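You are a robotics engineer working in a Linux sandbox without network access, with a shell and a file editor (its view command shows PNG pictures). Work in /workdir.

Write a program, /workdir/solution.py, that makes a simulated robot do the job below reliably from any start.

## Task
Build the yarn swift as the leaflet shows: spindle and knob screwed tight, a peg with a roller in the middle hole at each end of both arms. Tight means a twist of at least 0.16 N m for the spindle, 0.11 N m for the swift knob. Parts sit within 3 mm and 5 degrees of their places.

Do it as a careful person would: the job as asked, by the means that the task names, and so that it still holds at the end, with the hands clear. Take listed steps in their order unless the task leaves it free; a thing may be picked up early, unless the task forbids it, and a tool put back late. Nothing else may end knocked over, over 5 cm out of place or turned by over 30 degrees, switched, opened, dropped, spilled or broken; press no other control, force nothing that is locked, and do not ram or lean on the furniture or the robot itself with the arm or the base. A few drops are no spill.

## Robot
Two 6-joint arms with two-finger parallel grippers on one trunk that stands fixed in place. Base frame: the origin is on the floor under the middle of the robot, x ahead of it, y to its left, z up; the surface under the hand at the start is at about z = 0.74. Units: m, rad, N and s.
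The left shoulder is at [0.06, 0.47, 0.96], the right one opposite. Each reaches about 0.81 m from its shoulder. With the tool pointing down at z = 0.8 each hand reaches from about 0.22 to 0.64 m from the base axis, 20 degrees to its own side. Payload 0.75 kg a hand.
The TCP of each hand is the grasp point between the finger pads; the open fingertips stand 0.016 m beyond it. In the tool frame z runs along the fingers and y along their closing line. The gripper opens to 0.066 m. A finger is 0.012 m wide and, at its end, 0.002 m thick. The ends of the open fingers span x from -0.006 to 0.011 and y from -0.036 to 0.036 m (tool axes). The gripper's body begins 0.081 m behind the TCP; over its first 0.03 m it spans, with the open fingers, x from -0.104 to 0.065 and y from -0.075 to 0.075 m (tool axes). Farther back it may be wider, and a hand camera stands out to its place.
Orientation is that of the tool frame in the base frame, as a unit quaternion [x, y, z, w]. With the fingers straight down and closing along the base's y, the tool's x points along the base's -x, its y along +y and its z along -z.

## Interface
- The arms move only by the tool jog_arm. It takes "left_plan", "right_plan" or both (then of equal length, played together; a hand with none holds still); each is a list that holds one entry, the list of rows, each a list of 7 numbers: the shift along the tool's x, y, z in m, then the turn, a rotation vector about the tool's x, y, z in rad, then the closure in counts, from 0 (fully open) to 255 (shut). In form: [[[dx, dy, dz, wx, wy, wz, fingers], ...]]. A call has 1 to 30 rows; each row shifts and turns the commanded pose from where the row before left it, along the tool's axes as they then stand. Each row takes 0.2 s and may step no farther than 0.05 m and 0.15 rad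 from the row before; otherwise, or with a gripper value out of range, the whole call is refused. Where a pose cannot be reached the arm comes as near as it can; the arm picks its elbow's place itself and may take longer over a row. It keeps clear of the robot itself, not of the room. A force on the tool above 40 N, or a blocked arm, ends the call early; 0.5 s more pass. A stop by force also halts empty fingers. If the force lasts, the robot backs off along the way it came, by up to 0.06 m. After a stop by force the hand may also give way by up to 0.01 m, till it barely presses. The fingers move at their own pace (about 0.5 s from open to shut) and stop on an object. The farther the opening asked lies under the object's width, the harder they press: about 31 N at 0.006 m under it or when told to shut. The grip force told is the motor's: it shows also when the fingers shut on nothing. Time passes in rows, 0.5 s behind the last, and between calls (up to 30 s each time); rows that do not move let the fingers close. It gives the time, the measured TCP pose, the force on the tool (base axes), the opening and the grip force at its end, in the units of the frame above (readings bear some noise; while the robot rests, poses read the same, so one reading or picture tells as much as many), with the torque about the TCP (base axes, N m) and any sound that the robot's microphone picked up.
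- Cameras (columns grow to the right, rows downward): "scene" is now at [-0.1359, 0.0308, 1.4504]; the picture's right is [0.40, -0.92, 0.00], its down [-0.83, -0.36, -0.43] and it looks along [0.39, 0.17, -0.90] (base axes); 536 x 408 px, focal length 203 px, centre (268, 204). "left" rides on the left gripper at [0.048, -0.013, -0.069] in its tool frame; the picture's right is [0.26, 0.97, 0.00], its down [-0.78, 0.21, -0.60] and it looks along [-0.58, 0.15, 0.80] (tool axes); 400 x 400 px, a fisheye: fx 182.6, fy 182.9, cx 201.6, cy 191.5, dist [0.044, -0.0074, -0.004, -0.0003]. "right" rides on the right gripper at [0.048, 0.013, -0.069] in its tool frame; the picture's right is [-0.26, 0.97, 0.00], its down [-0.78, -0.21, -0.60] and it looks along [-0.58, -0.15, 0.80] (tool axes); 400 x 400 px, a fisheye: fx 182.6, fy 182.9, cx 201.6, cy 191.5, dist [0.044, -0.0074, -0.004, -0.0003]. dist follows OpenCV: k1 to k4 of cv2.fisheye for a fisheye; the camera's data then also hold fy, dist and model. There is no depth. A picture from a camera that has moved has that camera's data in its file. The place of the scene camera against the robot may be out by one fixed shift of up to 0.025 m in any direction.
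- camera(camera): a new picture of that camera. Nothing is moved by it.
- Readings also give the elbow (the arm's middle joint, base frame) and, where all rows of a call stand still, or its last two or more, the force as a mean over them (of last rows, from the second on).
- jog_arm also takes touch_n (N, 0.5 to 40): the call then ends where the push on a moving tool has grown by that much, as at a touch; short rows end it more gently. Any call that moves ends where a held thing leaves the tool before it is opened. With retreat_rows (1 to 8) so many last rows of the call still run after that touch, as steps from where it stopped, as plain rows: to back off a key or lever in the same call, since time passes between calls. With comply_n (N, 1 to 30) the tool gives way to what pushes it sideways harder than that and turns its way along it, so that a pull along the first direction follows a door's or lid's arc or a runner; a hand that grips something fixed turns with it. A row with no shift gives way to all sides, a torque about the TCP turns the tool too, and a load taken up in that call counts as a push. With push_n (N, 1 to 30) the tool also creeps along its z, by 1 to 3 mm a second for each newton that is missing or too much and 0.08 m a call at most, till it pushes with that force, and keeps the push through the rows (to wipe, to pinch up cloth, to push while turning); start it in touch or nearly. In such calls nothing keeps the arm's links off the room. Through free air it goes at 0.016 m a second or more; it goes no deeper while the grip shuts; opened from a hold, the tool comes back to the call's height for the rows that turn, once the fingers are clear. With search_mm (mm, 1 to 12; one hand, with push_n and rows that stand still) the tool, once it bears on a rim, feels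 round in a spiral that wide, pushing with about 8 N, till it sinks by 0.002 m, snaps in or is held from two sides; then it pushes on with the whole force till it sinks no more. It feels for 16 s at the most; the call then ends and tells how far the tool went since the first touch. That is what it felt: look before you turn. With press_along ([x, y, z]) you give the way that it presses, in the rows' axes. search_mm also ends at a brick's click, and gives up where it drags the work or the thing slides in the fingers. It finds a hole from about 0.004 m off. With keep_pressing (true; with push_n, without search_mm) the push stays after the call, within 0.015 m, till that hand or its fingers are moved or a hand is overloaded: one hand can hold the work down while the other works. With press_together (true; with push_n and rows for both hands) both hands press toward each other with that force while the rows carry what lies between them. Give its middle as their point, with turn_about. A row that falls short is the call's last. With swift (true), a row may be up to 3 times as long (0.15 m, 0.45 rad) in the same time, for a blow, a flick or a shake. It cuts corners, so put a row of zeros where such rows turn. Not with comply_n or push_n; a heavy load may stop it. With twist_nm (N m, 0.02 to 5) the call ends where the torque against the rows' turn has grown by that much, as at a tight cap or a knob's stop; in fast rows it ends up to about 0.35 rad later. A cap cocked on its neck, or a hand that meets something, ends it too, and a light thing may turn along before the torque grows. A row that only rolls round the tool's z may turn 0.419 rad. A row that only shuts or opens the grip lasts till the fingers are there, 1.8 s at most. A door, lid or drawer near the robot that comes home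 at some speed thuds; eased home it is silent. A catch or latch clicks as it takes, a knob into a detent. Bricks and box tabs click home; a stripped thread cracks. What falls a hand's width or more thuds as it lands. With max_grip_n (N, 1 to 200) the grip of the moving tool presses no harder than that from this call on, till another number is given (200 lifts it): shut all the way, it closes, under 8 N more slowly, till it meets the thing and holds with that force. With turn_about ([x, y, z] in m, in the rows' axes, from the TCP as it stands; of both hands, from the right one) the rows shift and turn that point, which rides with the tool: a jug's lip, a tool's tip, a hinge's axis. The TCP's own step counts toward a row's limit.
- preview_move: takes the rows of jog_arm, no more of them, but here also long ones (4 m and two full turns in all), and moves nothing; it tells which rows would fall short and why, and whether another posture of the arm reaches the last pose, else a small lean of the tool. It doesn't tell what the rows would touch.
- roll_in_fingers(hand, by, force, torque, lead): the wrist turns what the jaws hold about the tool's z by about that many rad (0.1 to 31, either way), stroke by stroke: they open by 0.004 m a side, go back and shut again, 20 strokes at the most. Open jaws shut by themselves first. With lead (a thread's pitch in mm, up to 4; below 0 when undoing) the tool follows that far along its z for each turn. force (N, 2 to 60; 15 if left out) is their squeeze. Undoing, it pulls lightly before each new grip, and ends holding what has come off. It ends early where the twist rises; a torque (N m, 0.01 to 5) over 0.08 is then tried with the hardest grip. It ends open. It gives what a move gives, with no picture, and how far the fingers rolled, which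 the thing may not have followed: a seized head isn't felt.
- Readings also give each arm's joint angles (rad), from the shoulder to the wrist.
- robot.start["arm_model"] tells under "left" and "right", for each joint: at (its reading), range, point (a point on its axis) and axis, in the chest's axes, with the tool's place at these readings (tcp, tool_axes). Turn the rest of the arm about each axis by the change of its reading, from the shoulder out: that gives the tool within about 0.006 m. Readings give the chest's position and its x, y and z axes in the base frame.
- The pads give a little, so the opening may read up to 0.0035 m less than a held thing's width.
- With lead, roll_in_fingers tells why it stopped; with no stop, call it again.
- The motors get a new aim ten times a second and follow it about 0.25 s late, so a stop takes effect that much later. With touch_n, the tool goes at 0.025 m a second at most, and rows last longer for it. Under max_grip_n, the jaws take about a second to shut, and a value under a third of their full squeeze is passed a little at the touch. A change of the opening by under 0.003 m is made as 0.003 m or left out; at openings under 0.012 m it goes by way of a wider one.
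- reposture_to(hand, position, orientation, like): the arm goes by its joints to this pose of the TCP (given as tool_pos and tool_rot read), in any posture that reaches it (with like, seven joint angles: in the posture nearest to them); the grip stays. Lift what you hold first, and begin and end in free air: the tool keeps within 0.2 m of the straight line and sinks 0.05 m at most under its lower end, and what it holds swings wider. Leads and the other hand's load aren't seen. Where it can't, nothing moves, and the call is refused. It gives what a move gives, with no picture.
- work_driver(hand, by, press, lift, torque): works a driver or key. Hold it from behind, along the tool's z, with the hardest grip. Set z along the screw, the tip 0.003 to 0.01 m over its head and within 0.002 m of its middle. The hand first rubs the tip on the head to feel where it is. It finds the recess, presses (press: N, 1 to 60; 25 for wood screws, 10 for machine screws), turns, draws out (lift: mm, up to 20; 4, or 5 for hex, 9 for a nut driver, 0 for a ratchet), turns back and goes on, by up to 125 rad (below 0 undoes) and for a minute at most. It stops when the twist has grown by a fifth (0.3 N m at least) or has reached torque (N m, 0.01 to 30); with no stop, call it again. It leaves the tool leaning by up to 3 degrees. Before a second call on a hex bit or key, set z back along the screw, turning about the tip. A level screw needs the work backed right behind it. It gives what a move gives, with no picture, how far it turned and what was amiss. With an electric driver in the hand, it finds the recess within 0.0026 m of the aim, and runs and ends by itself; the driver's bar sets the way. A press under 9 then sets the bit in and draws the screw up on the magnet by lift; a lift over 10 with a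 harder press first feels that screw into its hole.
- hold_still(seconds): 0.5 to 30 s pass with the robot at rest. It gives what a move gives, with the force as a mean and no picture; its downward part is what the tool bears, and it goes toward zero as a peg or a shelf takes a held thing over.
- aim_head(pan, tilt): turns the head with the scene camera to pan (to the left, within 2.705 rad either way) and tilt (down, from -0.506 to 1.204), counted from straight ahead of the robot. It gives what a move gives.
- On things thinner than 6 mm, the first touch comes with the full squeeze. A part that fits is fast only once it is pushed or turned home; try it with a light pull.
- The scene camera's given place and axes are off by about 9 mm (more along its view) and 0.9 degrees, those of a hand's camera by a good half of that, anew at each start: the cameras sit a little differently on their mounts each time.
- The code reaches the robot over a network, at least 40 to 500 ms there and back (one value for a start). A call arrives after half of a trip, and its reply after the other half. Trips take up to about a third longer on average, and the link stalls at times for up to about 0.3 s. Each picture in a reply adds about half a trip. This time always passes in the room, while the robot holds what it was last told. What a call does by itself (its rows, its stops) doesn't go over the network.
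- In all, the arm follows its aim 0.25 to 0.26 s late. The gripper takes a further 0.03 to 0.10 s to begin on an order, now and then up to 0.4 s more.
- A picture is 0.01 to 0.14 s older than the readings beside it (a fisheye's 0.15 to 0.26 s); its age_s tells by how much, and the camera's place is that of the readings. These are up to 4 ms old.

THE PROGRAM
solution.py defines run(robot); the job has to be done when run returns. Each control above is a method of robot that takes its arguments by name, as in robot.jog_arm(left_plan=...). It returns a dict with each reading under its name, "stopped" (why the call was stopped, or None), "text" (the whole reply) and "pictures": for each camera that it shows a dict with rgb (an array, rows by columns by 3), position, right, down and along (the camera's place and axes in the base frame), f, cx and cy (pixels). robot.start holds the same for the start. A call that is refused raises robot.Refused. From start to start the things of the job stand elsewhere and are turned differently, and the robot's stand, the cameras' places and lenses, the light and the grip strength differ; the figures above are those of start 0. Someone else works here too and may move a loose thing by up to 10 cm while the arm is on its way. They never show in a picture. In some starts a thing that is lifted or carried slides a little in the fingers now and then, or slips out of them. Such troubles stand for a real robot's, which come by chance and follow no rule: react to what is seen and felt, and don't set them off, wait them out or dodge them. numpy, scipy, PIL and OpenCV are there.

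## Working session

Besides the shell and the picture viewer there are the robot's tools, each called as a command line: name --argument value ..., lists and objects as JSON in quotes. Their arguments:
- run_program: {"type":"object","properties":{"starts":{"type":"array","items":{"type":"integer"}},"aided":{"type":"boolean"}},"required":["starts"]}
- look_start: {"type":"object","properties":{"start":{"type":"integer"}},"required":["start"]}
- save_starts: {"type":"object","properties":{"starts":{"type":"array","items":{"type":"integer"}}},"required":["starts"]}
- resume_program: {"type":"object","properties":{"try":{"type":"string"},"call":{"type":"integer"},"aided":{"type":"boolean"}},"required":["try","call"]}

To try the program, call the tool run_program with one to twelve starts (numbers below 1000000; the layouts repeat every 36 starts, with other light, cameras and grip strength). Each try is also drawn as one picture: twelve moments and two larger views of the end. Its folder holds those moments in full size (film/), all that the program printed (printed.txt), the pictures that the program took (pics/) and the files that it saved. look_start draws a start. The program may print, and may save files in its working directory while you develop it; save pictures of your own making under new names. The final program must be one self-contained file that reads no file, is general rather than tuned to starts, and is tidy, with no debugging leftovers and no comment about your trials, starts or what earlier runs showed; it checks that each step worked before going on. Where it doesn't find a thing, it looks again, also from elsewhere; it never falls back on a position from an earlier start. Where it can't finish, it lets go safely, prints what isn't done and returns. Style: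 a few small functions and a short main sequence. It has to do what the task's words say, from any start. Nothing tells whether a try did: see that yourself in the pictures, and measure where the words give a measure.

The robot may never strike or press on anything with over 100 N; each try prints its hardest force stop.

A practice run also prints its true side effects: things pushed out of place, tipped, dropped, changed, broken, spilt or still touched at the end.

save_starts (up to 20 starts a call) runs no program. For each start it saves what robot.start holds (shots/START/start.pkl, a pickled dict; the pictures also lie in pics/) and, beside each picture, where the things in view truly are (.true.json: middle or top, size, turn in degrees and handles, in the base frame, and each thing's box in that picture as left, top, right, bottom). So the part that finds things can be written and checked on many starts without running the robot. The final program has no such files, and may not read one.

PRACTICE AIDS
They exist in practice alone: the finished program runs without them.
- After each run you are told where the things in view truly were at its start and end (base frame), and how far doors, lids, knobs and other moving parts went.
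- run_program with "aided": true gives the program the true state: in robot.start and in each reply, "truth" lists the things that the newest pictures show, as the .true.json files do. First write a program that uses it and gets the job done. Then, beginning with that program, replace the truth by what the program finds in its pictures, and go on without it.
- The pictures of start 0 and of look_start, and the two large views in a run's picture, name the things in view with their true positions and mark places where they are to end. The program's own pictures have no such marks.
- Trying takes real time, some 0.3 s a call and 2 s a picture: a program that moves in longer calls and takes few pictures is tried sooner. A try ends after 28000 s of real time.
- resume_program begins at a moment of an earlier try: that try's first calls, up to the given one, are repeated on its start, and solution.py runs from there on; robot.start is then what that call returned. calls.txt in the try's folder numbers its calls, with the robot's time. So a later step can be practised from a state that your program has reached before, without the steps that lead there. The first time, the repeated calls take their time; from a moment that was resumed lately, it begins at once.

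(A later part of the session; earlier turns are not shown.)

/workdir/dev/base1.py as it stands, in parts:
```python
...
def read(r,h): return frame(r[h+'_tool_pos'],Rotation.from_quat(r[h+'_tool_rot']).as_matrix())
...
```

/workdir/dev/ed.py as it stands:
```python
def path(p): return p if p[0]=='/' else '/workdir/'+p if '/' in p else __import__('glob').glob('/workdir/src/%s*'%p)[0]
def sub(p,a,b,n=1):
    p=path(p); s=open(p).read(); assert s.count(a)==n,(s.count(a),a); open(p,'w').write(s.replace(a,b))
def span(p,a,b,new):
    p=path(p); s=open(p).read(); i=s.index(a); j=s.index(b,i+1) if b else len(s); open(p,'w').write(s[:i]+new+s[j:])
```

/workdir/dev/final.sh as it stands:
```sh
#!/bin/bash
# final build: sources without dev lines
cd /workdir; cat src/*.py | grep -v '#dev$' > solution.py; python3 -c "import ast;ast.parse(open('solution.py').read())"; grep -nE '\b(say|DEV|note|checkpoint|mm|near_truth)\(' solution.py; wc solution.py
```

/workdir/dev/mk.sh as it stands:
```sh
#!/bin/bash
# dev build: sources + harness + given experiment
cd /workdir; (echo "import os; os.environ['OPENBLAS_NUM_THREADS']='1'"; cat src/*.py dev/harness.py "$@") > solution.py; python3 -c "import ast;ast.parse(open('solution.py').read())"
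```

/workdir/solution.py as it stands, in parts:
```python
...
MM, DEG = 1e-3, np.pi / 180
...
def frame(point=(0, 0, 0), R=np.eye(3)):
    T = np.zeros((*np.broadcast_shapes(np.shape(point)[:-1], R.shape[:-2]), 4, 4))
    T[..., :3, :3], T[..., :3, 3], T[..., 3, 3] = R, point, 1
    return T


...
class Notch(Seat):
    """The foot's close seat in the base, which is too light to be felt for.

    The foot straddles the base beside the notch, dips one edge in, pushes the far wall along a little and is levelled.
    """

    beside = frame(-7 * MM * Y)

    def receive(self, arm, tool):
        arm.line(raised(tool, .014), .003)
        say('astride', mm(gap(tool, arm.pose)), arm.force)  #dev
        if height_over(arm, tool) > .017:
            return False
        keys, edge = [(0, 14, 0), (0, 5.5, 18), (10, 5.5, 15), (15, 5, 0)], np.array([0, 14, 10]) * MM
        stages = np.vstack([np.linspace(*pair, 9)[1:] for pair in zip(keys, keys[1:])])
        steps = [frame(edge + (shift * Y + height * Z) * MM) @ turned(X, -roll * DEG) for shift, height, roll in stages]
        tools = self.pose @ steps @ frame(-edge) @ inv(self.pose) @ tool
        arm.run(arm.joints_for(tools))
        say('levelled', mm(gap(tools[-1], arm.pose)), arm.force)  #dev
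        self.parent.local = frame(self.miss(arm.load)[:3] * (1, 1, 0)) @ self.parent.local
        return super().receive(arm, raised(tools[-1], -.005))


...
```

View /workdir/view/a.png

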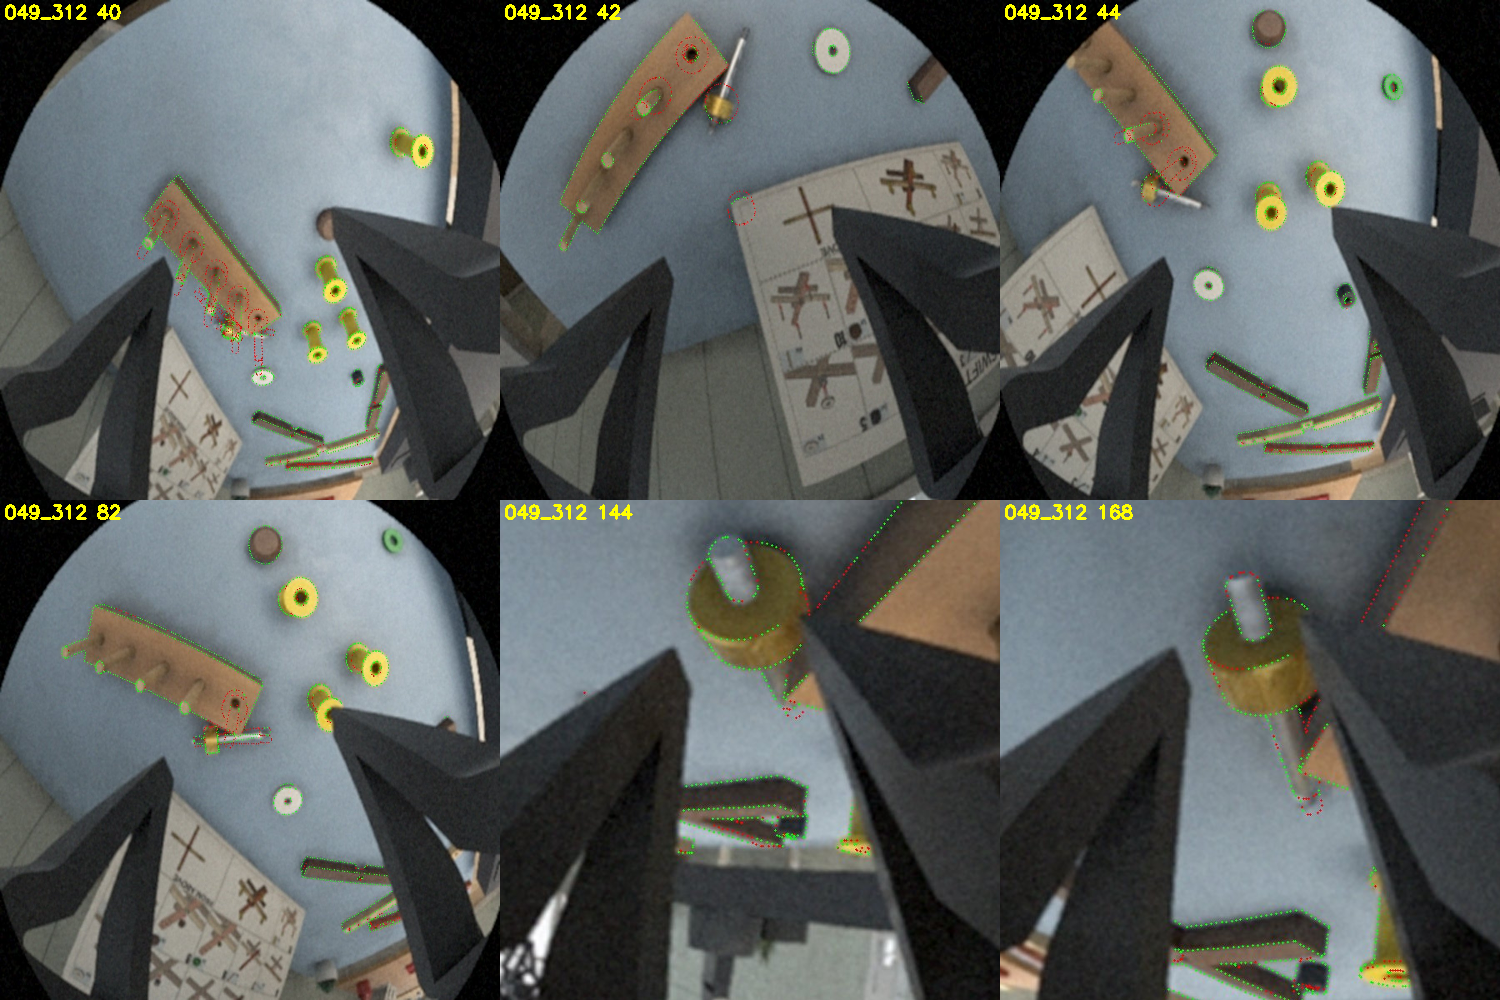

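```bash
cd /workdir && python3 - <<'E'
exec(open('dev/ed.py').read())
sub('i_','''    beside = frame(-7 * MM * Y)
''','''    beside = frame(-7 * MM * Y)
    dip = 5.5  # mm over its place; a little lower at each further try
''')
sub('i_','''        keys, edge = [(0, 14, 0), (0, 5.5, 18), (10, 5.5, 15), (15, 5, 0)], np.array([0, 14, 10]) * MM
''','''        keys, edge = [(0, 14, 0), (0, self.dip, 18), (10, self.dip, 15), (15, self.dip - .5, 0)], np.array([0, 14, 10]) * MM
        self.dip = max(self.dip - 1.5, 2.5)
''')
E
bash dev/final.sh; python3 -m pyflakes solution.py 2>&1 | head
```

```text
 1982 12037 94572 solution.py
python3.13: No module named pyflakes
```

run_program --starts '[1008,1013,1018,1023,1028,1033,1038,1042]'

```text
start 1008: the program ran to its end; ended at 2352 s after 1179 calls; force stops 0; side effects: none; picture: runs/050_start1008/film.png
truly, at the start (base frame, m): swift base middle [0.488, 0.389, 0.75], turned 161.0 degrees; cross foot middle [0.429, 0.539, 0.75], turned -8.0 degrees; riser sleeve middle [0.276, 0.362, 0.75], turned -16.0 degrees; thrust washer middle [0.237, 0.238, 0.744], turned -136.0 degrees; pale arm middle [0.457, 0.647, 0.75], turned -5.0 degrees; red arm middle [0.419, 0.777, 0.75], turned 171.0 degrees; top washer middle [0.506, 0.222, 0.744], turned 160.0 degrees; wooden peg middle [0.562, -0.016, 0.786], turned -105.0 degrees; yarn roller middle [0.253, 0.155, 0.765], turned -132.0 degrees; wooden peg middle [0.55, -0.06, 0.786], turned -105.0 degrees; yarn roller middle [0.266, 0.085, 0.765], turned -78.0 degrees; wooden peg middle [0.538, -0.103, 0.786], turned -105.0 degrees; yarn roller middle [0.268, -0.064, 0.765], turned -75.0 degrees; wooden peg middle [0.526, -0.147, 0.786], turned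 -105.0 degrees; yarn roller middle [0.306, -0.125, 0.765], turned 14.0 degrees; spindle middle [0.455, 0.046, 0.751], turned -1.0 degrees
truly, at the end (base frame, m): swift base middle [0.416, 0.189, 0.75], turned 66.0 degrees; cross foot middle [0.417, 0.189, 0.75], turned -24.0 degrees; thrust washer middle [0.417, 0.189, 0.8], turned 170.0 degrees; pale arm middle [0.416, 0.189, 0.814], turned -114.0 degrees; red arm middle [0.416, 0.189, 0.814], turned 156.0 degrees; top washer middle [0.416, 0.189, 0.828], turned -135.0 degrees; wooden peg middle [0.356, 0.052, 0.851], turned -89.0 degrees; yarn roller middle [0.553, 0.127, 0.849], turned -167.0 degrees; wooden peg middle [0.553, 0.128, 0.851], turned 10.0 degrees; yarn roller middle [0.356, 0.052, 0.849], turned 61.0 degrees; yarn roller middle [0.28, 0.25, 0.849], turned -168.0 degrees; yarn roller middle [0.477, 0.327, 0.849], turned 179.0 degrees; spindle middle [0.416, 0.189, 0.794], turned 62.0 degrees; swift knob middle [0.416, 0.189, 0.844], turned 76.0 degrees; peg block middle [0.546, -0.063, 0.751], turned -106.0 degrees

start 1013: the program ran to its end; ended at 2171 s after 1410 calls; force stops 0; side effects: none; picture: runs/050_start1013/film.png
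truly, at the start (base frame, m): swift base middle [0.334, 0.255, 0.75], turned 39.0 degrees; cross foot middle [0.384, 0.443, 0.75], turned 158.0 degrees; riser sleeve middle [0.564, 0.302, 0.75], turned 31.0 degrees; thrust washer middle [0.46, -0.082, 0.744], turned 82.0 degrees; pale arm middle [0.364, 0.578, 0.75], turned 11.0 degrees; red arm middle [0.324, 0.782, 0.75], turned 37.0 degrees; top washer middle [0.326, -0.169, 0.744], turned -114.0 degrees; wooden peg middle [0.57, 0.008, 0.786], turned -84.0 degrees; yarn roller middle [0.435, 0.083, 0.765], turned -66.0 degrees; wooden peg middle [0.575, -0.036, 0.786], turned -84.0 degrees; yarn roller middle [0.247, 0.071, 0.765], turned -97.0 degrees; wooden peg middle [0.579, -0.081, 0.786], turned -84.0 degrees; yarn roller middle [0.241, -0.071, 0.765], turned -101.0 degrees; wooden peg middle [0.584, -0.126, 0.786], turned -84.0 degrees; yarn roller middle [0.367, -0.086, 0.765], turned -53.0 degrees; spindle middle [0.605, 0.061, 0.751], turned -30.0 degrees
truly, at the end (base frame, m): swift base middle [0.398, 0.167, 0.75], turned -110.0 degrees; cross foot middle [0.398, 0.167, 0.75], turned 160.0 degrees; thrust washer middle [0.398, 0.167, 0.8], turned 110.0 degrees; pale arm middle [0.398, 0.167, 0.814], turned -112.0 degrees; red arm middle [0.398, 0.167, 0.814], turned -23.0 degrees; top washer middle [0.398, 0.167, 0.828], turned -167.0 degrees; wooden peg middle [0.343, 0.028, 0.851], turned -98.0 degrees; yarn roller middle [0.26, 0.225, 0.849], turned -179.0 degrees; wooden peg middle [0.536, 0.11, 0.851], turned 66.0 degrees; yarn roller middle [0.343, 0.028, 0.849], turned -57.0 degrees; yarn roller middle [0.536, 0.109, 0.849], turned 58.0 degrees; yarn roller middle [0.455, 0.306,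 0.849], turned 135.0 degrees; spindle middle [0.398, 0.167, 0.794], turned 51.0 degrees; swift knob middle [0.398, 0.167, 0.844], turned 71.0 degrees; succulent middle [0.681, 0.819, 0.792], turned -72.0 degrees; peg block middle [0.57, -0.036, 0.751], turned -85.0 degrees

start 1018: the program ran to its end; ended at 1089 s after 559 calls; force stops 0; side effects: none; picture: runs/050_start1018/film.png
truly, at the start (base frame, m): swift base middle [0.43, 0.343, 0.75], turned -158.0 degrees; cross foot middle [0.42, 0.131, 0.75], turned -158.0 degrees; riser sleeve middle [0.309, 0.235, 0.75], turned -125.0 degrees; thrust washer middle [0.273, -0.227, 0.744], turned -27.0 degrees; pale arm middle [0.395, 0.487, 0.75], turned 7.0 degrees; red arm middle [0.462, 0.663, 0.75], turned -14.0 degrees; top washer middle [0.423, -0.079, 0.744], turned -35.0 degrees; wooden peg middle [0.582, -0.091, 0.786], turned -88.0 degrees; yarn roller middle [0.307, 0.031, 0.765], turned 167.0 degrees; wooden peg middle [0.584, -0.136, 0.786], turned -88.0 degrees; yarn roller middle [0.327, -0.083, 0.765], turned -99.0 degrees; wooden peg middle [0.585, -0.181, 0.786], turned -88.0 degrees; yarn roller middle [0.383, -0.164, 0.765], turned -87.0 degrees; wooden peg middle [0.586, -0.226, 0.786], turned -88.0 degrees; yarn roller middle [0.378, -0.24, 0.765], turned -81.0 degrees; spindle middle [0.581, -0.046, 0.796], turned -88.0 degrees
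truly, at the end (base frame, m): swift base middle [0.426, 0.2, 0.75], turned -157.0 degrees; cross foot middle [0.426, 0.2, 0.75], turned 114.0 degrees; riser sleeve middle [0.426, 0.2, 0.786], turned -103.0 degrees; thrust washer middle [0.273, -0.227, 0.744], turned -27.0 degrees; pale arm middle [0.395, 0.487, 0.75], turned 7.0 degrees; red arm middle [0.462, 0.663, 0.75], turned -14.0 degrees; top washer middle [0.423, -0.079, 0.744], turned -35.0 degrees; wooden peg middle [0.582, -0.091, 0.786], turned -88.0 degrees; yarn roller middle [0.307, 0.031, 0.765], turned 167.0 degrees; wooden peg middle [0.584, -0.136, 0.786], turned -88.0 degrees; yarn roller middle [0.327, -0.083, 0.765], turned -99.0 degrees; wooden peg middle [0.585, -0.181, 0.786], turned -88.0 degrees; yarn roller middle [0.383, -0.164, 0.765], turned -87.0 degrees; wooden peg middle [0.586, -0.226, 0.786], turned -88.0 degrees; yarn roller middle [0.378, -0.24, 0.765], turned -81.0 degrees; spindle middle [0.426, 0.2, 0.794], turned -143.0 degrees
Stopped: the thrust washer is not where it was thought to be. Not done: put on the sleeve, the washers and the arms; screw on the knob; press in the pegs; put the rollers on the pegs

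start 1023: the program ran to its end; ended at 1553 s after 832 calls; force stops 0; side effects: none; picture: runs/050_start1023/film.png
truly, at the start (base frame, m): swift base middle [0.396, 0.202, 0.75], turned -77.0 degrees; cross foot middle [0.535, 0.148, 0.75], turned 110.0 degrees; riser sleeve middle [0.488, -0.016, 0.75], turned -66.0 degrees; thrust washer middle [0.414, -0.318, 0.744], turned -29.0 degrees; pale arm middle [0.497, 0.459, 0.75], turned -5.0 degrees; red arm middle [0.572, 0.625, 0.75], turned -10.0 degrees; top washer middle [0.648, -0.202, 0.744], turned 149.0 degrees; wooden peg middle [0.514, -0.166, 0.786], turned -97.0 degrees; yarn roller middle [0.287, -0.034, 0.765], turned -80.0 degrees; wooden peg middle [0.509, -0.211, 0.786], turned -97.0 degrees; yarn roller middle [0.347, -0.114, 0.765], turned -83.0 degrees; wooden peg middle [0.504, -0.256, 0.786], turned -97.0 degrees; yarn roller middle [0.367, -0.183, 0.765], turned -71.0 degrees; wooden peg middle [0.499, -0.3, 0.786], turned -97.0 degrees; yarn roller middle [0.246, -0.2, 0.765], turned -91.0 degrees; spindle middle [0.442, -0.099, 0.751], turned 136.0 degrees
truly, at the end (base frame, m): swift base middle [0.41, 0.127, 0.75], turned -106.0 degrees; cross foot middle [0.41, 0.127, 0.75], turned -15.0 degrees; pale arm middle [0.41, 0.127, 0.814], turned -108.0 degrees; red arm middle [0.41, 0.127, 0.814], turned -18.0 degrees; wooden peg middle [0.514, -0.166, 0.786], turned -97.0 degrees; yarn roller middle [0.287, -0.034, 0.765], turned -80.0 degrees; wooden peg middle [0.509, -0.211, 0.786], turned -97.0 degrees; yarn roller middle [0.347, -0.114, 0.765], turned -83.0 degrees; wooden peg middle [0.504, -0.256, 0.786], turned -97.0 degrees; yarn roller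 middle [0.367, -0.183, 0.765], turned -71.0 degrees; wooden peg middle [0.499, -0.3, 0.786], turned -97.0 degrees; yarn roller middle [0.246, -0.2, 0.765], turned -91.0 degrees; swift knob middle [0.41, 0.127, 0.844], turned -146.0 degrees; peg block middle [0.509, -0.211, 0.751], turned -97.0 degrees
Stopped: the swift knob is not where it was thought to be. Not done: screw on the knob; press in the pegs; put the rollers on the pegs

start 1028: the program ran to its end; ended at 2465 s after 1275 calls; force stops 0; side effects: none; picture: runs/050_start1028/film.png
truly, at the start (base frame, m): swift base middle [0.362, 0.079, 0.75], turned -95.0 degrees; cross foot middle [0.376, 0.288, 0.75], turned -8.0 degrees; riser sleeve middle [0.306, -0.119, 0.75], turned 137.0 degrees; thrust washer middle [0.231, 0.066, 0.744], turned 144.0 degrees; pale arm middle [0.407, 0.371, 0.75], turned -6.0 degrees; red arm middle [0.416, 0.563, 0.75], turned 24.0 degrees; top washer middle [0.528, -0.405, 0.744], turned -179.0 degrees; wooden peg middle [0.542, -0.192, 0.786], turned -81.0 degrees; yarn roller middle [0.455, -0.174, 0.765], turned -123.0 degrees; wooden peg middle [0.549, -0.237, 0.786], turned -81.0 degrees; yarn roller middle [0.305, -0.196, 0.765], turned -118.0 degrees; wooden peg middle [0.557, -0.281, 0.786], turned -81.0 degrees; yarn roller middle [0.278, -0.314, 0.765], turned -107.0 degrees; wooden peg middle [0.564, -0.326, 0.786], turned -81.0 degrees; yarn roller middle [0.252, -0.376, 0.765], turned -81.0 degrees; spindle middle [0.573, -0.137, 0.751], turned -133.0 degrees
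truly, at the end (base frame, m): swift base middle [0.43, 0.135, 0.75], turned -134.0 degrees; cross foot middle [0.43, 0.135, 0.75], turned -43.0 degrees; pale arm middle [0.43, 0.135, 0.814], turned 46.0 degrees; red arm middle [0.43, 0.135, 0.814], turned -43.0 degrees; wooden peg middle [0.326, 0.027, 0.851], turned -24.0 degrees; yarn roller middle [0.32, 0.238, 0.849], turned 172.0 degrees; wooden peg middle [0.539, 0.033, 0.851], turned 71.0 degrees; yarn roller middle [0.533, 0.244, 0.849], turned 84.0 degrees; wooden peg middle [0.533, 0.244, 0.851], turned 153.0 degrees; yarn roller middle [0.538, 0.032, 0.849], turned -77.0 degrees; wooden peg middle [0.321, 0.238, 0.851], turned -120.0 degrees; yarn roller middle [0.326, 0.027, 0.849], turned 109.0 degrees; swift knob middle [0.43, 0.135, 0.844], turned 108.0 degrees; peg block middle [0.546, -0.241, 0.751], turned -81.0 degrees

start 1033: the program ran to its end; ended at 1395 s after 765 calls; force stops 0; side effects: none; picture: runs/050_start1033/film.png
truly, at the start (base frame, m): swift base middle [0.361, 0.258, 0.75], turned 70.0 degrees; cross foot middle [0.481, 0.326, 0.75], turned 86.0 degrees; riser sleeve middle [0.359, -0.011, 0.75], turned 77.0 degrees; thrust washer middle [0.226, -0.065, 0.744], turned -77.0 degrees; pale arm middle [0.433, 0.575, 0.75], turned -1.0 degrees; red arm middle [0.408, 0.655, 0.75], turned -5.0 degrees; top washer middle [0.373, -0.286, 0.744], turned -120.0 degrees; wooden peg middle [0.487, -0.049, 0.786], turned -92.0 degrees; yarn roller middle [0.315, 0.071, 0.765], turned -126.0 degrees; wooden peg middle [0.485, -0.094, 0.786], turned -92.0 degrees; yarn roller middle [0.383, -0.064, 0.765], turned -93.0 degrees; wooden peg middle [0.483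, -0.139, 0.786], turned -92.0 degrees; yarn roller middle [0.236, 0.019, 0.765], turned -82.0 degrees; wooden peg middle [0.481, -0.184, 0.786], turned -92.0 degrees; yarn roller middle [0.335, -0.144, 0.765], turned -132.0 degrees; spindle middle [0.504, 0.094, 0.751], turned -11.0 degrees
truly, at the end (base frame, m): swift base middle [0.401, 0.185, 0.75], turned 83.0 degrees; cross foot middle [0.401, 0.185, 0.75], turned 174.0 degrees; pale arm middle [0.401, 0.185, 0.814], turned -101.0 degrees; red arm middle [0.401, 0.185, 0.814], turned -11.0 degrees; wooden peg middle [0.487, -0.049, 0.786], turned -92.0 degrees; yarn roller middle [0.315, 0.071, 0.765], turned -126.0 degrees; wooden peg middle [0.485, -0.094, 0.786], turned -92.0 degrees; yarn roller middle [0.383, -0.064, 0.765], turned -93.0 degrees; wooden peg middle [0.483, -0.139, 0.786], turned -92.0 degrees; yarn roller middle [0.236, 0.019, 0.765], turned -82.0 degrees; wooden peg middle [0.481, -0.184, 0.786], turned -92.0 degrees; yarn roller middle [0.335, -0.144, 0.765], turned -132.0 degrees; swift knob middle [0.401, 0.185, 0.844], turned 75.0 degrees; peg block middle [0.485, -0.094, 0.751], turned -92.0 degrees; succulent middle [0.764, 0.745, 0.792], turned -80.0 degrees
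Stopped: the swift knob is not where it was thought to be. Not done: screw on the knob; press in the pegs; put the rollers on the pegs

start 1038: the program ran to its end; ended at 1963 s after 1243 calls; force stops 0; side effects: none; picture: runs/050_start1038/film.png
truly, at the start (base frame, m): swift base middle [0.455, 0.369, 0.75], turned -145.0 degrees; cross foot middle [0.408, 0.51, 0.75], turned 2.0 degrees; riser sleeve middle [0.271, -0.136, 0.75], turned -62.0 degrees; thrust washer middle [0.428, 0.218, 0.744], turned -23.0 degrees; pale arm middle [0.452, 0.605, 0.75], turned 0.0 degrees; red arm middle [0.45, 0.719, 0.75], turned 161.0 degrees; top washer middle [0.451, -0.226, 0.744], turned 36.0 degrees; wooden peg middle [0.461, 0.069, 0.786], turned -93.0 degrees; yarn roller middle [0.221, 0.071, 0.765], turned -123.0 degrees; wooden peg middle [0.459, 0.025, 0.786], turned -93.0 degrees; yarn roller middle [0.325, 0.079, 0.765], turned -124.0 degrees; wooden peg middle [0.457, -0.02, 0.786], turned -93.0 degrees; yarn roller middle [0.384, 0.014, 0.765], turned -80.0 degrees; wooden peg middle [0.455, -0.065, 0.786], turned -93.0 degrees; yarn roller middle [0.314, -0.053, 0.765], turned -179.0 degrees; spindle middle [0.514, 0.038, 0.751], turned -169.0 degrees
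truly, at the end (base frame, m): swift base middle [0.414, 0.316, 0.75], turned -128.0 degrees; cross foot middle [0.414, 0.316, 0.75], turned -36.0 degrees; thrust washer middle [0.415, 0.316, 0.8], turned -15.0 degrees; pale arm middle [0.415, 0.316, 0.814], turned 51.0 degrees; red arm middle [0.415, 0.316, 0.814], turned 140.0 degrees; top washer middle [0.415, 0.316, 0.828], turned 119.0 degrees; wooden peg middle [0.32, 0.199, 0.851], turned -103.0 degrees; yarn roller middle [0.32, 0.2, 0.849], turned -174.0 degrees; yarn roller middle [0.51, 0.432, 0.849], turned 60.0 degrees; yarn roller middle [0.53, 0.22, 0.849], turned 31.0 degrees; yarn roller middle [0.299, 0.411, 0.849], turned 97.0 degrees; spindle middle [0.414, 0.316, 0.794], turned -3.0 degrees; swift knob middle [0.414, 0.316, 0.844], turned 154.0 degrees

start 1042: the program ran to its end; ended at 2763 s after 1350 calls; force stops 0; side effects: none; picture: runs/050_start1042/film.png
truly, at the start (base frame, m): swift base middle [0.498, 0.135, 0.75], turned -55.0 degrees; cross foot middle [0.593, 0.347, 0.75], turned -4.0 degrees; riser sleeve middle [0.319, 0.006, 0.75], turned -78.0 degrees; thrust washer middle [0.43, -0.086, 0.744], turned -32.0 degrees; pale arm middle [0.519, 0.407, 0.75], turned -2.0 degrees; red arm middle [0.503, 0.477, 0.75], turned -1.0 degrees; top washer middle [0.289, -0.092, 0.744], turned 101.0 degrees; wooden peg middle [0.621, -0.155, 0.786], turned -119.0 degrees; yarn roller middle [0.357, -0.122, 0.765], turned -75.0 degrees; wooden peg middle [0.599, -0.195, 0.786], turned -119.0 degrees; yarn roller middle [0.431, -0.226, 0.765], turned -68.0 degrees; wooden peg middle [0.578, -0.234, 0.786], turned -119.0 degrees; yarn roller middle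 [0.478, -0.327, 0.765], turned -107.0 degrees; wooden peg middle [0.556, -0.274, 0.786], turned -119.0 degrees; yarn roller middle [0.359, -0.323, 0.765], turned -102.0 degrees; spindle middle [0.731, -0.181, 0.751], turned -123.0 degrees
truly, at the end (base frame, m): swift base middle [0.426, 0.133, 0.75], turned -116.0 degrees; cross foot middle [0.426, 0.133, 0.75], turned -25.0 degrees; pale arm middle [0.426, 0.133, 0.814], turned -118.0 degrees; red arm middle [0.426, 0.133, 0.814], turned -28.0 degrees; wooden peg middle [0.356, 0.001, 0.851], turned -106.0 degrees; yarn roller middle [0.356, 0.001, 0.849], turned -96.0 degrees; yarn roller middle [0.496, 0.265, 0.849], turned 131.0 degrees; yarn roller middle [0.558, 0.063, 0.849], turned 32.0 degrees; wooden peg middle [0.294, 0.204, 0.851], turned -168.0 degrees; yarn roller middle [0.294, 0.204, 0.849], turned -144.0 degrees; swift knob middle [0.426, 0.133, 0.844], turned -69.0 degrees; peg block middle [0.595, -0.197, 0.751], turned -120.0 degrees
```

```bash
cd /workdir; ls runs/050_start1018; ls runs/050_start1018/pics | wc -l; ls runs/050_start1018/pics | tail -24 | tr '\n' ' '; tail -4 runs/050_start1018/calls.txt | cut -c1-200; cat runs/050_start1018/pics/$(ls runs/050_start1018/pics | grep json | tail -1); python3 - <<'E'
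import glob,cv2,numpy as np
ims=[]
for s,ks in ((1018,(-3,-2,-1)),(1023,(-25,-2,-1)),(1033,(-25,-2,-1))):
    f=sorted(glob.glob('runs/050_start%d/pics/*.png'%s)+glob.glob('runs/050_start%d/pics/*.jpg'%s))
    ims.append(np.hstack([cv2.resize(cv2.imread(f[k]),(480,480),interpolation=cv2.INTER_CUBIC) for k in ks]))
cv2.imwrite('view/a.png',np.vstack(ims))
E
```

```text
calls.txt
film
film.png
pics
printed.txt
solution.py
234
555_right.json 555_right.png 559_right.json 559_right.png 562_right.json 562_right.png 571_right.json 571_right.png 574_right.json 574_right.png 577_right.json 577_right.png 586_right.json 586_right.png 589_right.json 589_right.png 593_right.json 593_right.png 602_right.json 602_right.png 605_right.json 605_right.png 608_right.json 608_right.png 556 1081.9 s jog_arm
557 1083.0 s jog_arm
558 1084.5 s jog_arm
559 1088.3 s jog_arm
{"position": [0.2269, -0.2388, 0.8577], "right": [-0.2072, 0.9772, 0.0464], "down": [0.8124, 0.1454, 0.5647], "along": [0.545, 0.1547, -0.824], "f": 182.6, "cx": 201.6, "cy": 191.5, "fy": 182.9, "dist": [0.044, -0.0074, -0.004, -0.0003], "model": "fisheye", "age_s": 0.193}
```

View /workdir/view/a.png

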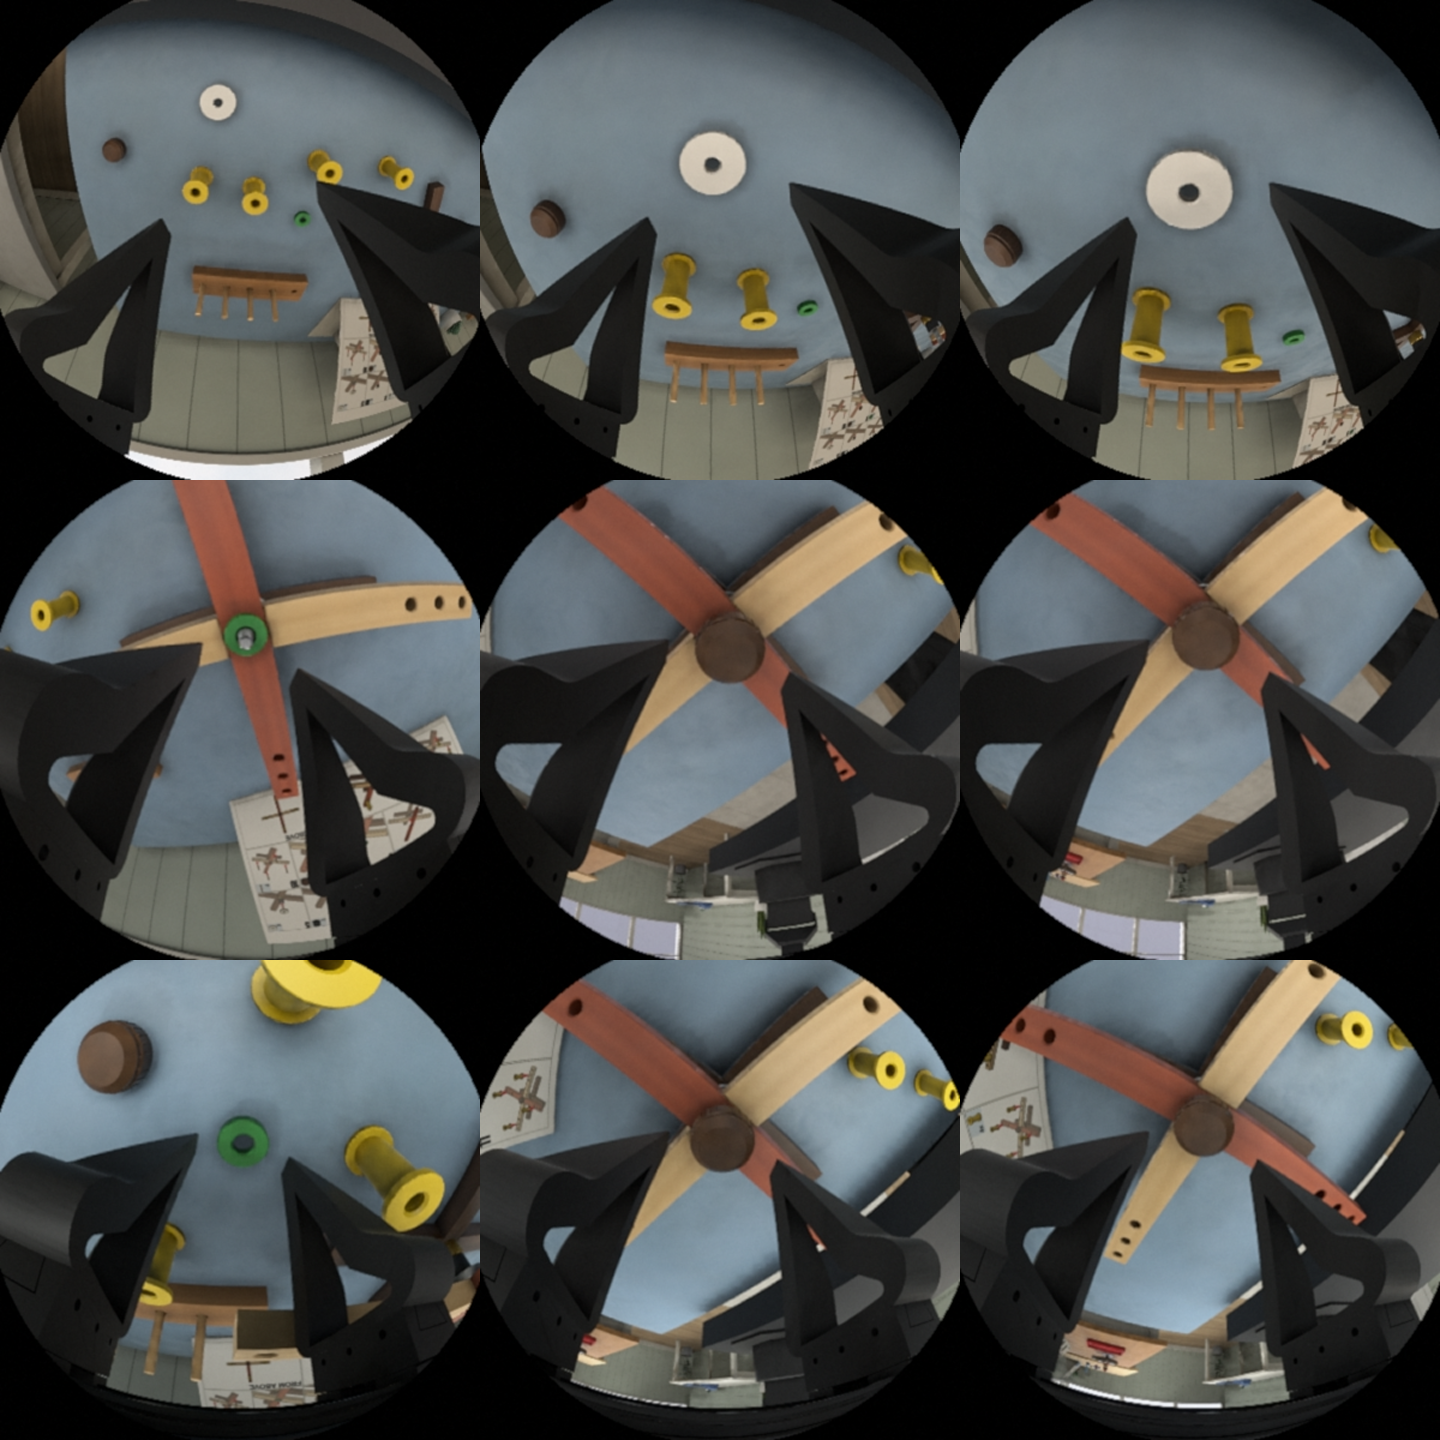

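```bash
cd /workdir && sed -n 1,72p dev/harness.py | cut -c1-220; bash dev/mk.sh
```

```text
# ================================================================ development harness
import pickle, os, time, sys, traceback
np.set_printoptions(precision=1, suppress=True, linewidth=200)
class DEV: out=None; n=0; t=0; rgb=None; pic=0; notes=[]; truth={}; save=True; view=None
def say(*a):
    if DEV.out is None: DEV.out=open('log.txt','w')
    print('[%d %.0f]'%(DEV.n,DEV.t),*[round(float(x),3) if isinstance(x,(float,np.floating)) else x for x in a],file=DEV.out,flush=True)
def note(view,edges,found):
    if not DEV.save: return
    if DEV.view is not view: DEV.view=view; DEV.notes=[]
    DEV.notes.append((view.project(edges['point']),found)); k=3
    im=cv2.resize(((DEV.rgb/255.)**.8*255).astype(np.uint8)[:330,:,::-1],None,fx=k,fy=k,interpolation=cv2.INTER_CUBIC)
    for P,F in DEV.notes:
        for p,f in zip(np.round((P+.5)*k-.5).astype(int).tolist(),F): cv2.circle(im,p,1,(0,255,0) if f>.4 else (0,0,255),-1)
    os.makedirs('o',exist_ok=True); cv2.imwrite('o/%04d.jpg'%DEV.pic,im,[cv2.IMWRITE_JPEG_QUALITY,85])
class Logged:
    def __init__(s,robot):
        s._r=robot; s.start=robot.start; s.Refused=robot.Refused; s._f=open('log.pkl','wb'); s._keep('start',{},robot.start)
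    def _keep(s,name,kw,r):
        DEV.t=r.get('t',DEV.t); r=dict(r)
        if name=='camera':
            c=kw['camera']; DEV.rgb=r['pictures'][c]['rgb']; DEV.pic=DEV.n
            r['pictures']={c:{**r['pictures'][c],'rgb':cv2.imencode('.png',DEV.rgb)[1]}}
        if r.get('truth'): DEV.truth=r['truth']
        pickle.dump((name,kw,r),s._f); s._f.flush()
    def __getattr__(s,name):
        if name.startswith('_'): raise AttributeError(name)
        def call(**kw):
            r=getattr(s._r,name)(**kw); DEV.n+=1; s._keep(name,kw,r)
            more={k:v for k,v in kw.items() if not k.endswith('_plan')}
            extra=[l for l in r['text'].split('\n') if l and not l.startswith(('left_','right_','chest','head','t:','left joints','right joints','stopped'))]
            if name!='camera' and (more or extra or r['stopped']): say('CALL',name,more,r['stopped'],' | '.join(extra)[:500])
            return r
        return call
    def __reduce__(s): return (str,('robot',))
def mm(step): return np.r_[step[:3]/MM,step[3:]/DEG]
class Pick(pickle.Pickler):
    def persistent_id(s,o):
        if isinstance(o,Logged): return 'robot'
        if isinstance(o,type) and globals().get(o.__name__) is o and o.__module__==__name__: return 'class:'+o.__name__
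        if isinstance(o,View): return 'none'
        if isinstance(o,np.ndarray) and o.shape==GRID and getattr(DEV,'share',0):
            f=os.path.abspath('c/map%08x.npy'%__import__('zlib').crc32(o.tobytes()))
            os.path.exists(f) or np.save(f,o if o.dtype==bool else o.astype(np.float32)); return 'map:'+f
        if isinstance(o,list):
            for k,v in SHAPES.items():
                if v is o: return 'shape:'+k
class Unpick(pickle.Unpickler):
    def persistent_load(s,p):
        return s.robot if p=='robot' else None if p=='none' else np.load(p[4:]) if p[:4]=='map:' else globals()[p[6:]] if p[:5]=='class' else SHAPES[p[6:]]
def checkpoint(state,label=''):
    os.makedirs('c',exist_ok=True); say('CHECKPOINT',label)
    with open('c/%04d.pkl'%DEV.n,'wb') as f: Pick(f,1).dump(state)
def restore(path,robot):
    u=Unpick(open(path,'rb')); u.robot=robot; DEV.n=int(path[-8:-4]); return u.load()
def true_pose(t):
    if t['tilt']>45:
        R=rot(Z*t['yaw']*DEG)@rot(X*t['tilt']*DEG)
    else: R=rot(Z*t['yaw']*DEG)
    return frame(np.array(t['centre'])-R[:,2]*t['size'][2]/2,R)
def start_number(): return int(os.getcwd().split('start')[-1].split('_')[0])
def from_truth(world):
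    ts=pickle.load(open('/workdir/dev/allt.pkl','rb'))[start_number()%36]
    for t in ts:
        p=next((p for p in world.all(t['name']) if not p.known),None)
        if p: p.put(None,true_pose(t),spread(2,2,.5,.5,.5,5) if p.kind==SPINDLE else ON_TABLE*.5); p.loose=p.kind==SPINDLE
    t=sorted([t for t in ts if t['name']==PEG],key=lambda t:t['centre'][1])[2]
    world.all(RACK)[0].put(None,frame([*t['centre'][:2],TABLE],rot(Z*t['yaw']*DEG)),ON_TABLE)
    K={0:(.2,-.085),2:(.238,-.257),3:(.26,-.06),6:(.251,-.217),8:(.214,-.04)}
    if start_number()%36 in K: world.all(KNOB)[0].put(None,frame([*K[start_number()%36],TABLE]),ON_TABLE)
def report(world): say('SEEN',' '.join('%s:%.0f/%.2f'%(p.kind.split()[-1] if p.kind not in(PALE,RED,THRUST) else p.kind.split()[0],p.shown,p.found) for p in world.known() if p.shown>8))
```

run_program --starts '[1018,1023,1033]'

```text
start 1018: the program ran to its end; ended at 1011 s after 490 calls; force stops 0; side effects: none; picture: runs/051_start1018/film.png
truly, at the start (base frame, m): swift base middle [0.43, 0.343, 0.75], turned -158.0 degrees; cross foot middle [0.42, 0.131, 0.75], turned -158.0 degrees; riser sleeve middle [0.309, 0.235, 0.75], turned -125.0 degrees; thrust washer middle [0.273, -0.227, 0.744], turned -27.0 degrees; pale arm middle [0.395, 0.487, 0.75], turned 7.0 degrees; red arm middle [0.462, 0.663, 0.75], turned -14.0 degrees; top washer middle [0.423, -0.079, 0.744], turned -35.0 degrees; wooden peg middle [0.582, -0.091, 0.786], turned -88.0 degrees; yarn roller middle [0.307, 0.031, 0.765], turned 167.0 degrees; wooden peg middle [0.584, -0.136, 0.786], turned -88.0 degrees; yarn roller middle [0.327, -0.083, 0.765], turned -99.0 degrees; wooden peg middle [0.585, -0.181, 0.786], turned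 -88.0 degrees; yarn roller middle [0.383, -0.164, 0.765], turned -87.0 degrees; wooden peg middle [0.586, -0.226, 0.786], turned -88.0 degrees; yarn roller middle [0.378, -0.24, 0.765], turned -81.0 degrees; spindle middle [0.581, -0.046, 0.796], turned -88.0 degrees
truly, at the end (base frame, m): swift base middle [0.422, 0.077, 0.75], turned -157.0 degrees; cross foot middle [0.422, 0.077, 0.75], turned -66.0 degrees; riser sleeve middle [0.423, 0.078, 0.786], turned -131.0 degrees; thrust washer middle [0.266, -0.212, 0.744], turned -31.0 degrees; pale arm middle [0.395, 0.487, 0.75], turned 7.0 degrees; red arm middle [0.462, 0.663, 0.75], turned -14.0 degrees; top washer middle [0.423, -0.079, 0.744], turned -35.0 degrees; wooden peg middle [0.583, -0.088, 0.786], turned -88.0 degrees; yarn roller middle [0.42, 0.433, 0.765], turned -132.0 degrees; wooden peg middle [0.584, -0.133, 0.786], turned -88.0 degrees; yarn roller middle [0.327, -0.083, 0.765], turned -99.0 degrees; wooden peg middle [0.585, -0.178, 0.786], turned -89.0 degrees; yarn roller middle [0.383, -0.164, 0.765], turned -87.0 degrees; wooden peg middle [0.586, -0.223, 0.786], turned -89.0 degrees; yarn roller middle [0.378, -0.24, 0.765], turned -81.0 degrees; spindle middle [0.422, 0.077, 0.794], turned -33.0 degrees
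FAILED too much trouble

start 1023: the program ran to its end; ended at 2585 s after 1332 calls; force stops 0; side effects: none; picture: runs/051_start1023/film.png
truly, at the start (base frame, m): swift base middle [0.396, 0.202, 0.75], turned -77.0 degrees; cross foot middle [0.535, 0.148, 0.75], turned 110.0 degrees; riser sleeve middle [0.488, -0.016, 0.75], turned -66.0 degrees; thrust washer middle [0.414, -0.318, 0.744], turned -29.0 degrees; pale arm middle [0.497, 0.459, 0.75], turned -5.0 degrees; red arm middle [0.572, 0.625, 0.75], turned -10.0 degrees; top washer middle [0.648, -0.202, 0.744], turned 149.0 degrees; wooden peg middle [0.514, -0.166, 0.786], turned -97.0 degrees; yarn roller middle [0.287, -0.034, 0.765], turned -80.0 degrees; wooden peg middle [0.509, -0.211, 0.786], turned -97.0 degrees; yarn roller middle [0.347, -0.114, 0.765], turned -83.0 degrees; wooden peg middle [0.504, -0.256, 0.786], turned -97.0 degrees; yarn roller middle [0.367, -0.183, 0.765], turned -71.0 degrees; wooden peg middle [0.499, -0.3, 0.786], turned -97.0 degrees; yarn roller middle [0.246, -0.2, 0.765], turned -91.0 degrees; spindle middle [0.442, -0.099, 0.751], turned 136.0 degrees
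truly, at the end (base frame, m): swift base middle [0.419, 0.123, 0.75], turned -106.0 degrees; cross foot middle [0.419, 0.123, 0.75], turned -15.0 degrees; pale arm middle [0.42, 0.124, 0.814], turned -107.0 degrees; red arm middle [0.42, 0.124, 0.814], turned -18.0 degrees; wooden peg middle [0.375, -0.02, 0.851], turned -45.0 degrees; yarn roller middle [0.375, -0.019, 0.849], turned -144.0 degrees; wooden peg middle [0.563, 0.075, 0.851], turned 15.0 degrees; yarn roller middle [0.563, 0.075, 0.849], turned 69.0 degrees; yarn roller middle [0.277, 0.171, 0.849], turned -146.0 degrees; yarn roller middle [0.464, 0.267, 0.849], turned 101.0 degrees; swift knob middle [0.419, 0.123, 0.844], turned -119.0 degrees; peg block middle [0.503, -0.215, 0.751], turned -97.0 degrees

start 1033: the program ran to its end; ended at 2364 s after 1258 calls; force stops 0; side effects: none; picture: runs/051_start1033/film.png
truly, at the start (base frame, m): swift base middle [0.361, 0.258, 0.75], turned 70.0 degrees; cross foot middle [0.481, 0.326, 0.75], turned 86.0 degrees; riser sleeve middle [0.359, -0.011, 0.75], turned 77.0 degrees; thrust washer middle [0.226, -0.065, 0.744], turned -77.0 degrees; pale arm middle [0.433, 0.575, 0.75], turned -1.0 degrees; red arm middle [0.408, 0.655, 0.75], turned -5.0 degrees; top washer middle [0.373, -0.286, 0.744], turned -120.0 degrees; wooden peg middle [0.487, -0.049, 0.786], turned -92.0 degrees; yarn roller middle [0.315, 0.071, 0.765], turned -126.0 degrees; wooden peg middle [0.485, -0.094, 0.786], turned -92.0 degrees; yarn roller middle [0.383, -0.064, 0.765], turned -93.0 degrees; wooden peg middle [0.483, -0.139, 0.786], turned -92.0 degrees; yarn roller middle [0.236, 0.019, 0.765], turned -82.0 degrees; wooden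 peg middle [0.481, -0.184, 0.786], turned -92.0 degrees; yarn roller middle [0.335, -0.144, 0.765], turned -132.0 degrees; spindle middle [0.504, 0.094, 0.751], turned -11.0 degrees
truly, at the end (base frame, m): swift base middle [0.396, 0.192, 0.75], turned 79.0 degrees; cross foot middle [0.397, 0.192, 0.75], turned 170.0 degrees; pale arm middle [0.397, 0.192, 0.814], turned -102.0 degrees; red arm middle [0.397, 0.192, 0.814], turned -12.0 degrees; wooden peg middle [0.364, 0.045, 0.851], turned -104.0 degrees; yarn roller middle [0.364, 0.045, 0.849], turned 134.0 degrees; yarn roller middle [0.428, 0.338, 0.849], turned 87.0 degrees; yarn roller middle [0.543, 0.162, 0.849], turned 41.0 degrees; yarn roller middle [0.249, 0.223, 0.849], turned 171.0 degrees; swift knob middle [0.396, 0.192, 0.844], turned -49.0 degrees; peg block middle [0.484, -0.097, 0.751], turned -93.0 degrees; succulent middle [0.764, 0.745, 0.792], turned -80.0 degrees
```

```bash
cd /workdir; W=700 python3 dev/sm.py 51 | sed -E 's/ [0-9]+:W[0-9./-]+//g; s/ [0-9]+:P-?[01]\.[0-9]*//g'; grep -h "NOT SEEN\|SHIFTED" runs/051_start1018/log.txt | head -8; echo; for s in 1023 1033; do awk '/STEP fit_knob/{f=1} /STEP fit_pegs/{f=0} f' runs/051_start$s/log.txt | grep -o "^\[[0-9]* \|knob:[0-9/.]*" | grep -B1 knob | grep -v "^--" | tr -d '\n[' | sed 's/knob:\([0-9]*\/[01]\.[0-9][0-9]\)/\1; /g'; echo; done; grep -o "^\[[0-9]* \|thrust:[0-9/.]*" runs/051_start1018/log.txt | grep -B1 thrust | grep -v "^--" | tr -d '\n[' | sed 's/thrust:\([0-9]*\/[01]\.[0-9][0-9]\)/\1; /g' | cut -c1-1500
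```

```text
== 1018 0:|SURVEY 44:miss [red arm, knob]*11 67:miss [knob]*9 87:|CROSS 163:|SPINDLE 176:shift spindle s*4 T0.24 T0.25 336:|ARMS 385:!thrust lost 387:miss [thrust] 400:!thrust lost 402:miss [thrust] 415:!thrust lost 417:miss [thrust] 430:!thrust lost 432:miss [thrust] 445:!thrust lost 447:miss [thrust] 460:!thrust lost 462:miss [thrust] 475:!thrust lost 477:miss [thrust] 490:!thrust lost 490:FAILED too much trouble t=1011
== 1023 0:|SURVEY 45:|CROSS 57:!stopped in row 8 (left hand): held thing 61:miss [base] 114:|SPINDLE s*4 T0.23 T0.27 319:|ARMS 522:|KNOB s*7 T0.24 T0.30 794:|PEGS 923:P5.4 1092:|ROLLERS 1332:FINISHED real 3448 t=2584
== 1033 0:|SURVEY 45:|CROSS 118:|SPINDLE 135:ns spindle s*5 T0.28 T0.30 328:|ARMS 552:|KNOB s*7 T0.21 T0.35 790:|PEGS 1011:|ROLLERS 1258:FINISHED real 3085 t=2363
[176 406] SHIFTED spindle 87.503 [0.0, 0.0, 0.59]

526 88/1.00; 529 103/0.93; 535 73/1.00; 537 76/0.74; 539 76/0.86; 545 92/0.99; 549 85/0.99; 552 111/0.91; 558 80/0.92; 560 78/0.86; 562 75/0.81; 564 80/0.71; 566 79/0.71; 572 84/0.84; 575 62/0.70; 577 103/0.70; 597 103/0.71; 617 105/0.72; 637 104/0.69; 657 105/0.67; 685 104/0.73; 713 105/0.66; 741 106/0.69; 780 106/0.66; 793 107/0.46; 793 107/0.43; 793 105/0.42; 
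555 93/0.92; 558 111/0.88; 564 79/0.97; 566 69/0.96; 568 70/0.96; 570 68/0.85; 572 75/0.93; 574 76/0.95; 576 79/0.91; 578 79/0.89; 585 101/0.80; 588 61/0.62; 590 100/0.71; 610 102/0.69; 630 101/0.69; 653 100/0.68; 673 101/0.70; 693 102/0.68; 721 97/0.66; 749 99/0.64; 779 100/0.64; 789 99/0.55; 
38 78/1.00; 40 49/0.98; 44 18/1.00; 46 47/0.98; 50 14/0.17; 52 81/1.00; 54 52/0.99; 86 47/0.94; 378 119/0.91; 381 99/0.92; 390 78/0.18; 393 113/1.00; 396 111/0.98; 405 80/1.00; 408 122/0.94; 411 103/0.93; 420 70/1.00; 423 121/0.91; 426 97/0.93; 435 78/0.04; 438 122/0.96; 441 115/0.94; 450 75/1.00; 453 112/1.00; 456 111/0.99; 465 79/1.00; 468 118/1.00; 471 128/0.99; 480 78/1.00; 483 124/1.00; 486 128/0.99; 
```

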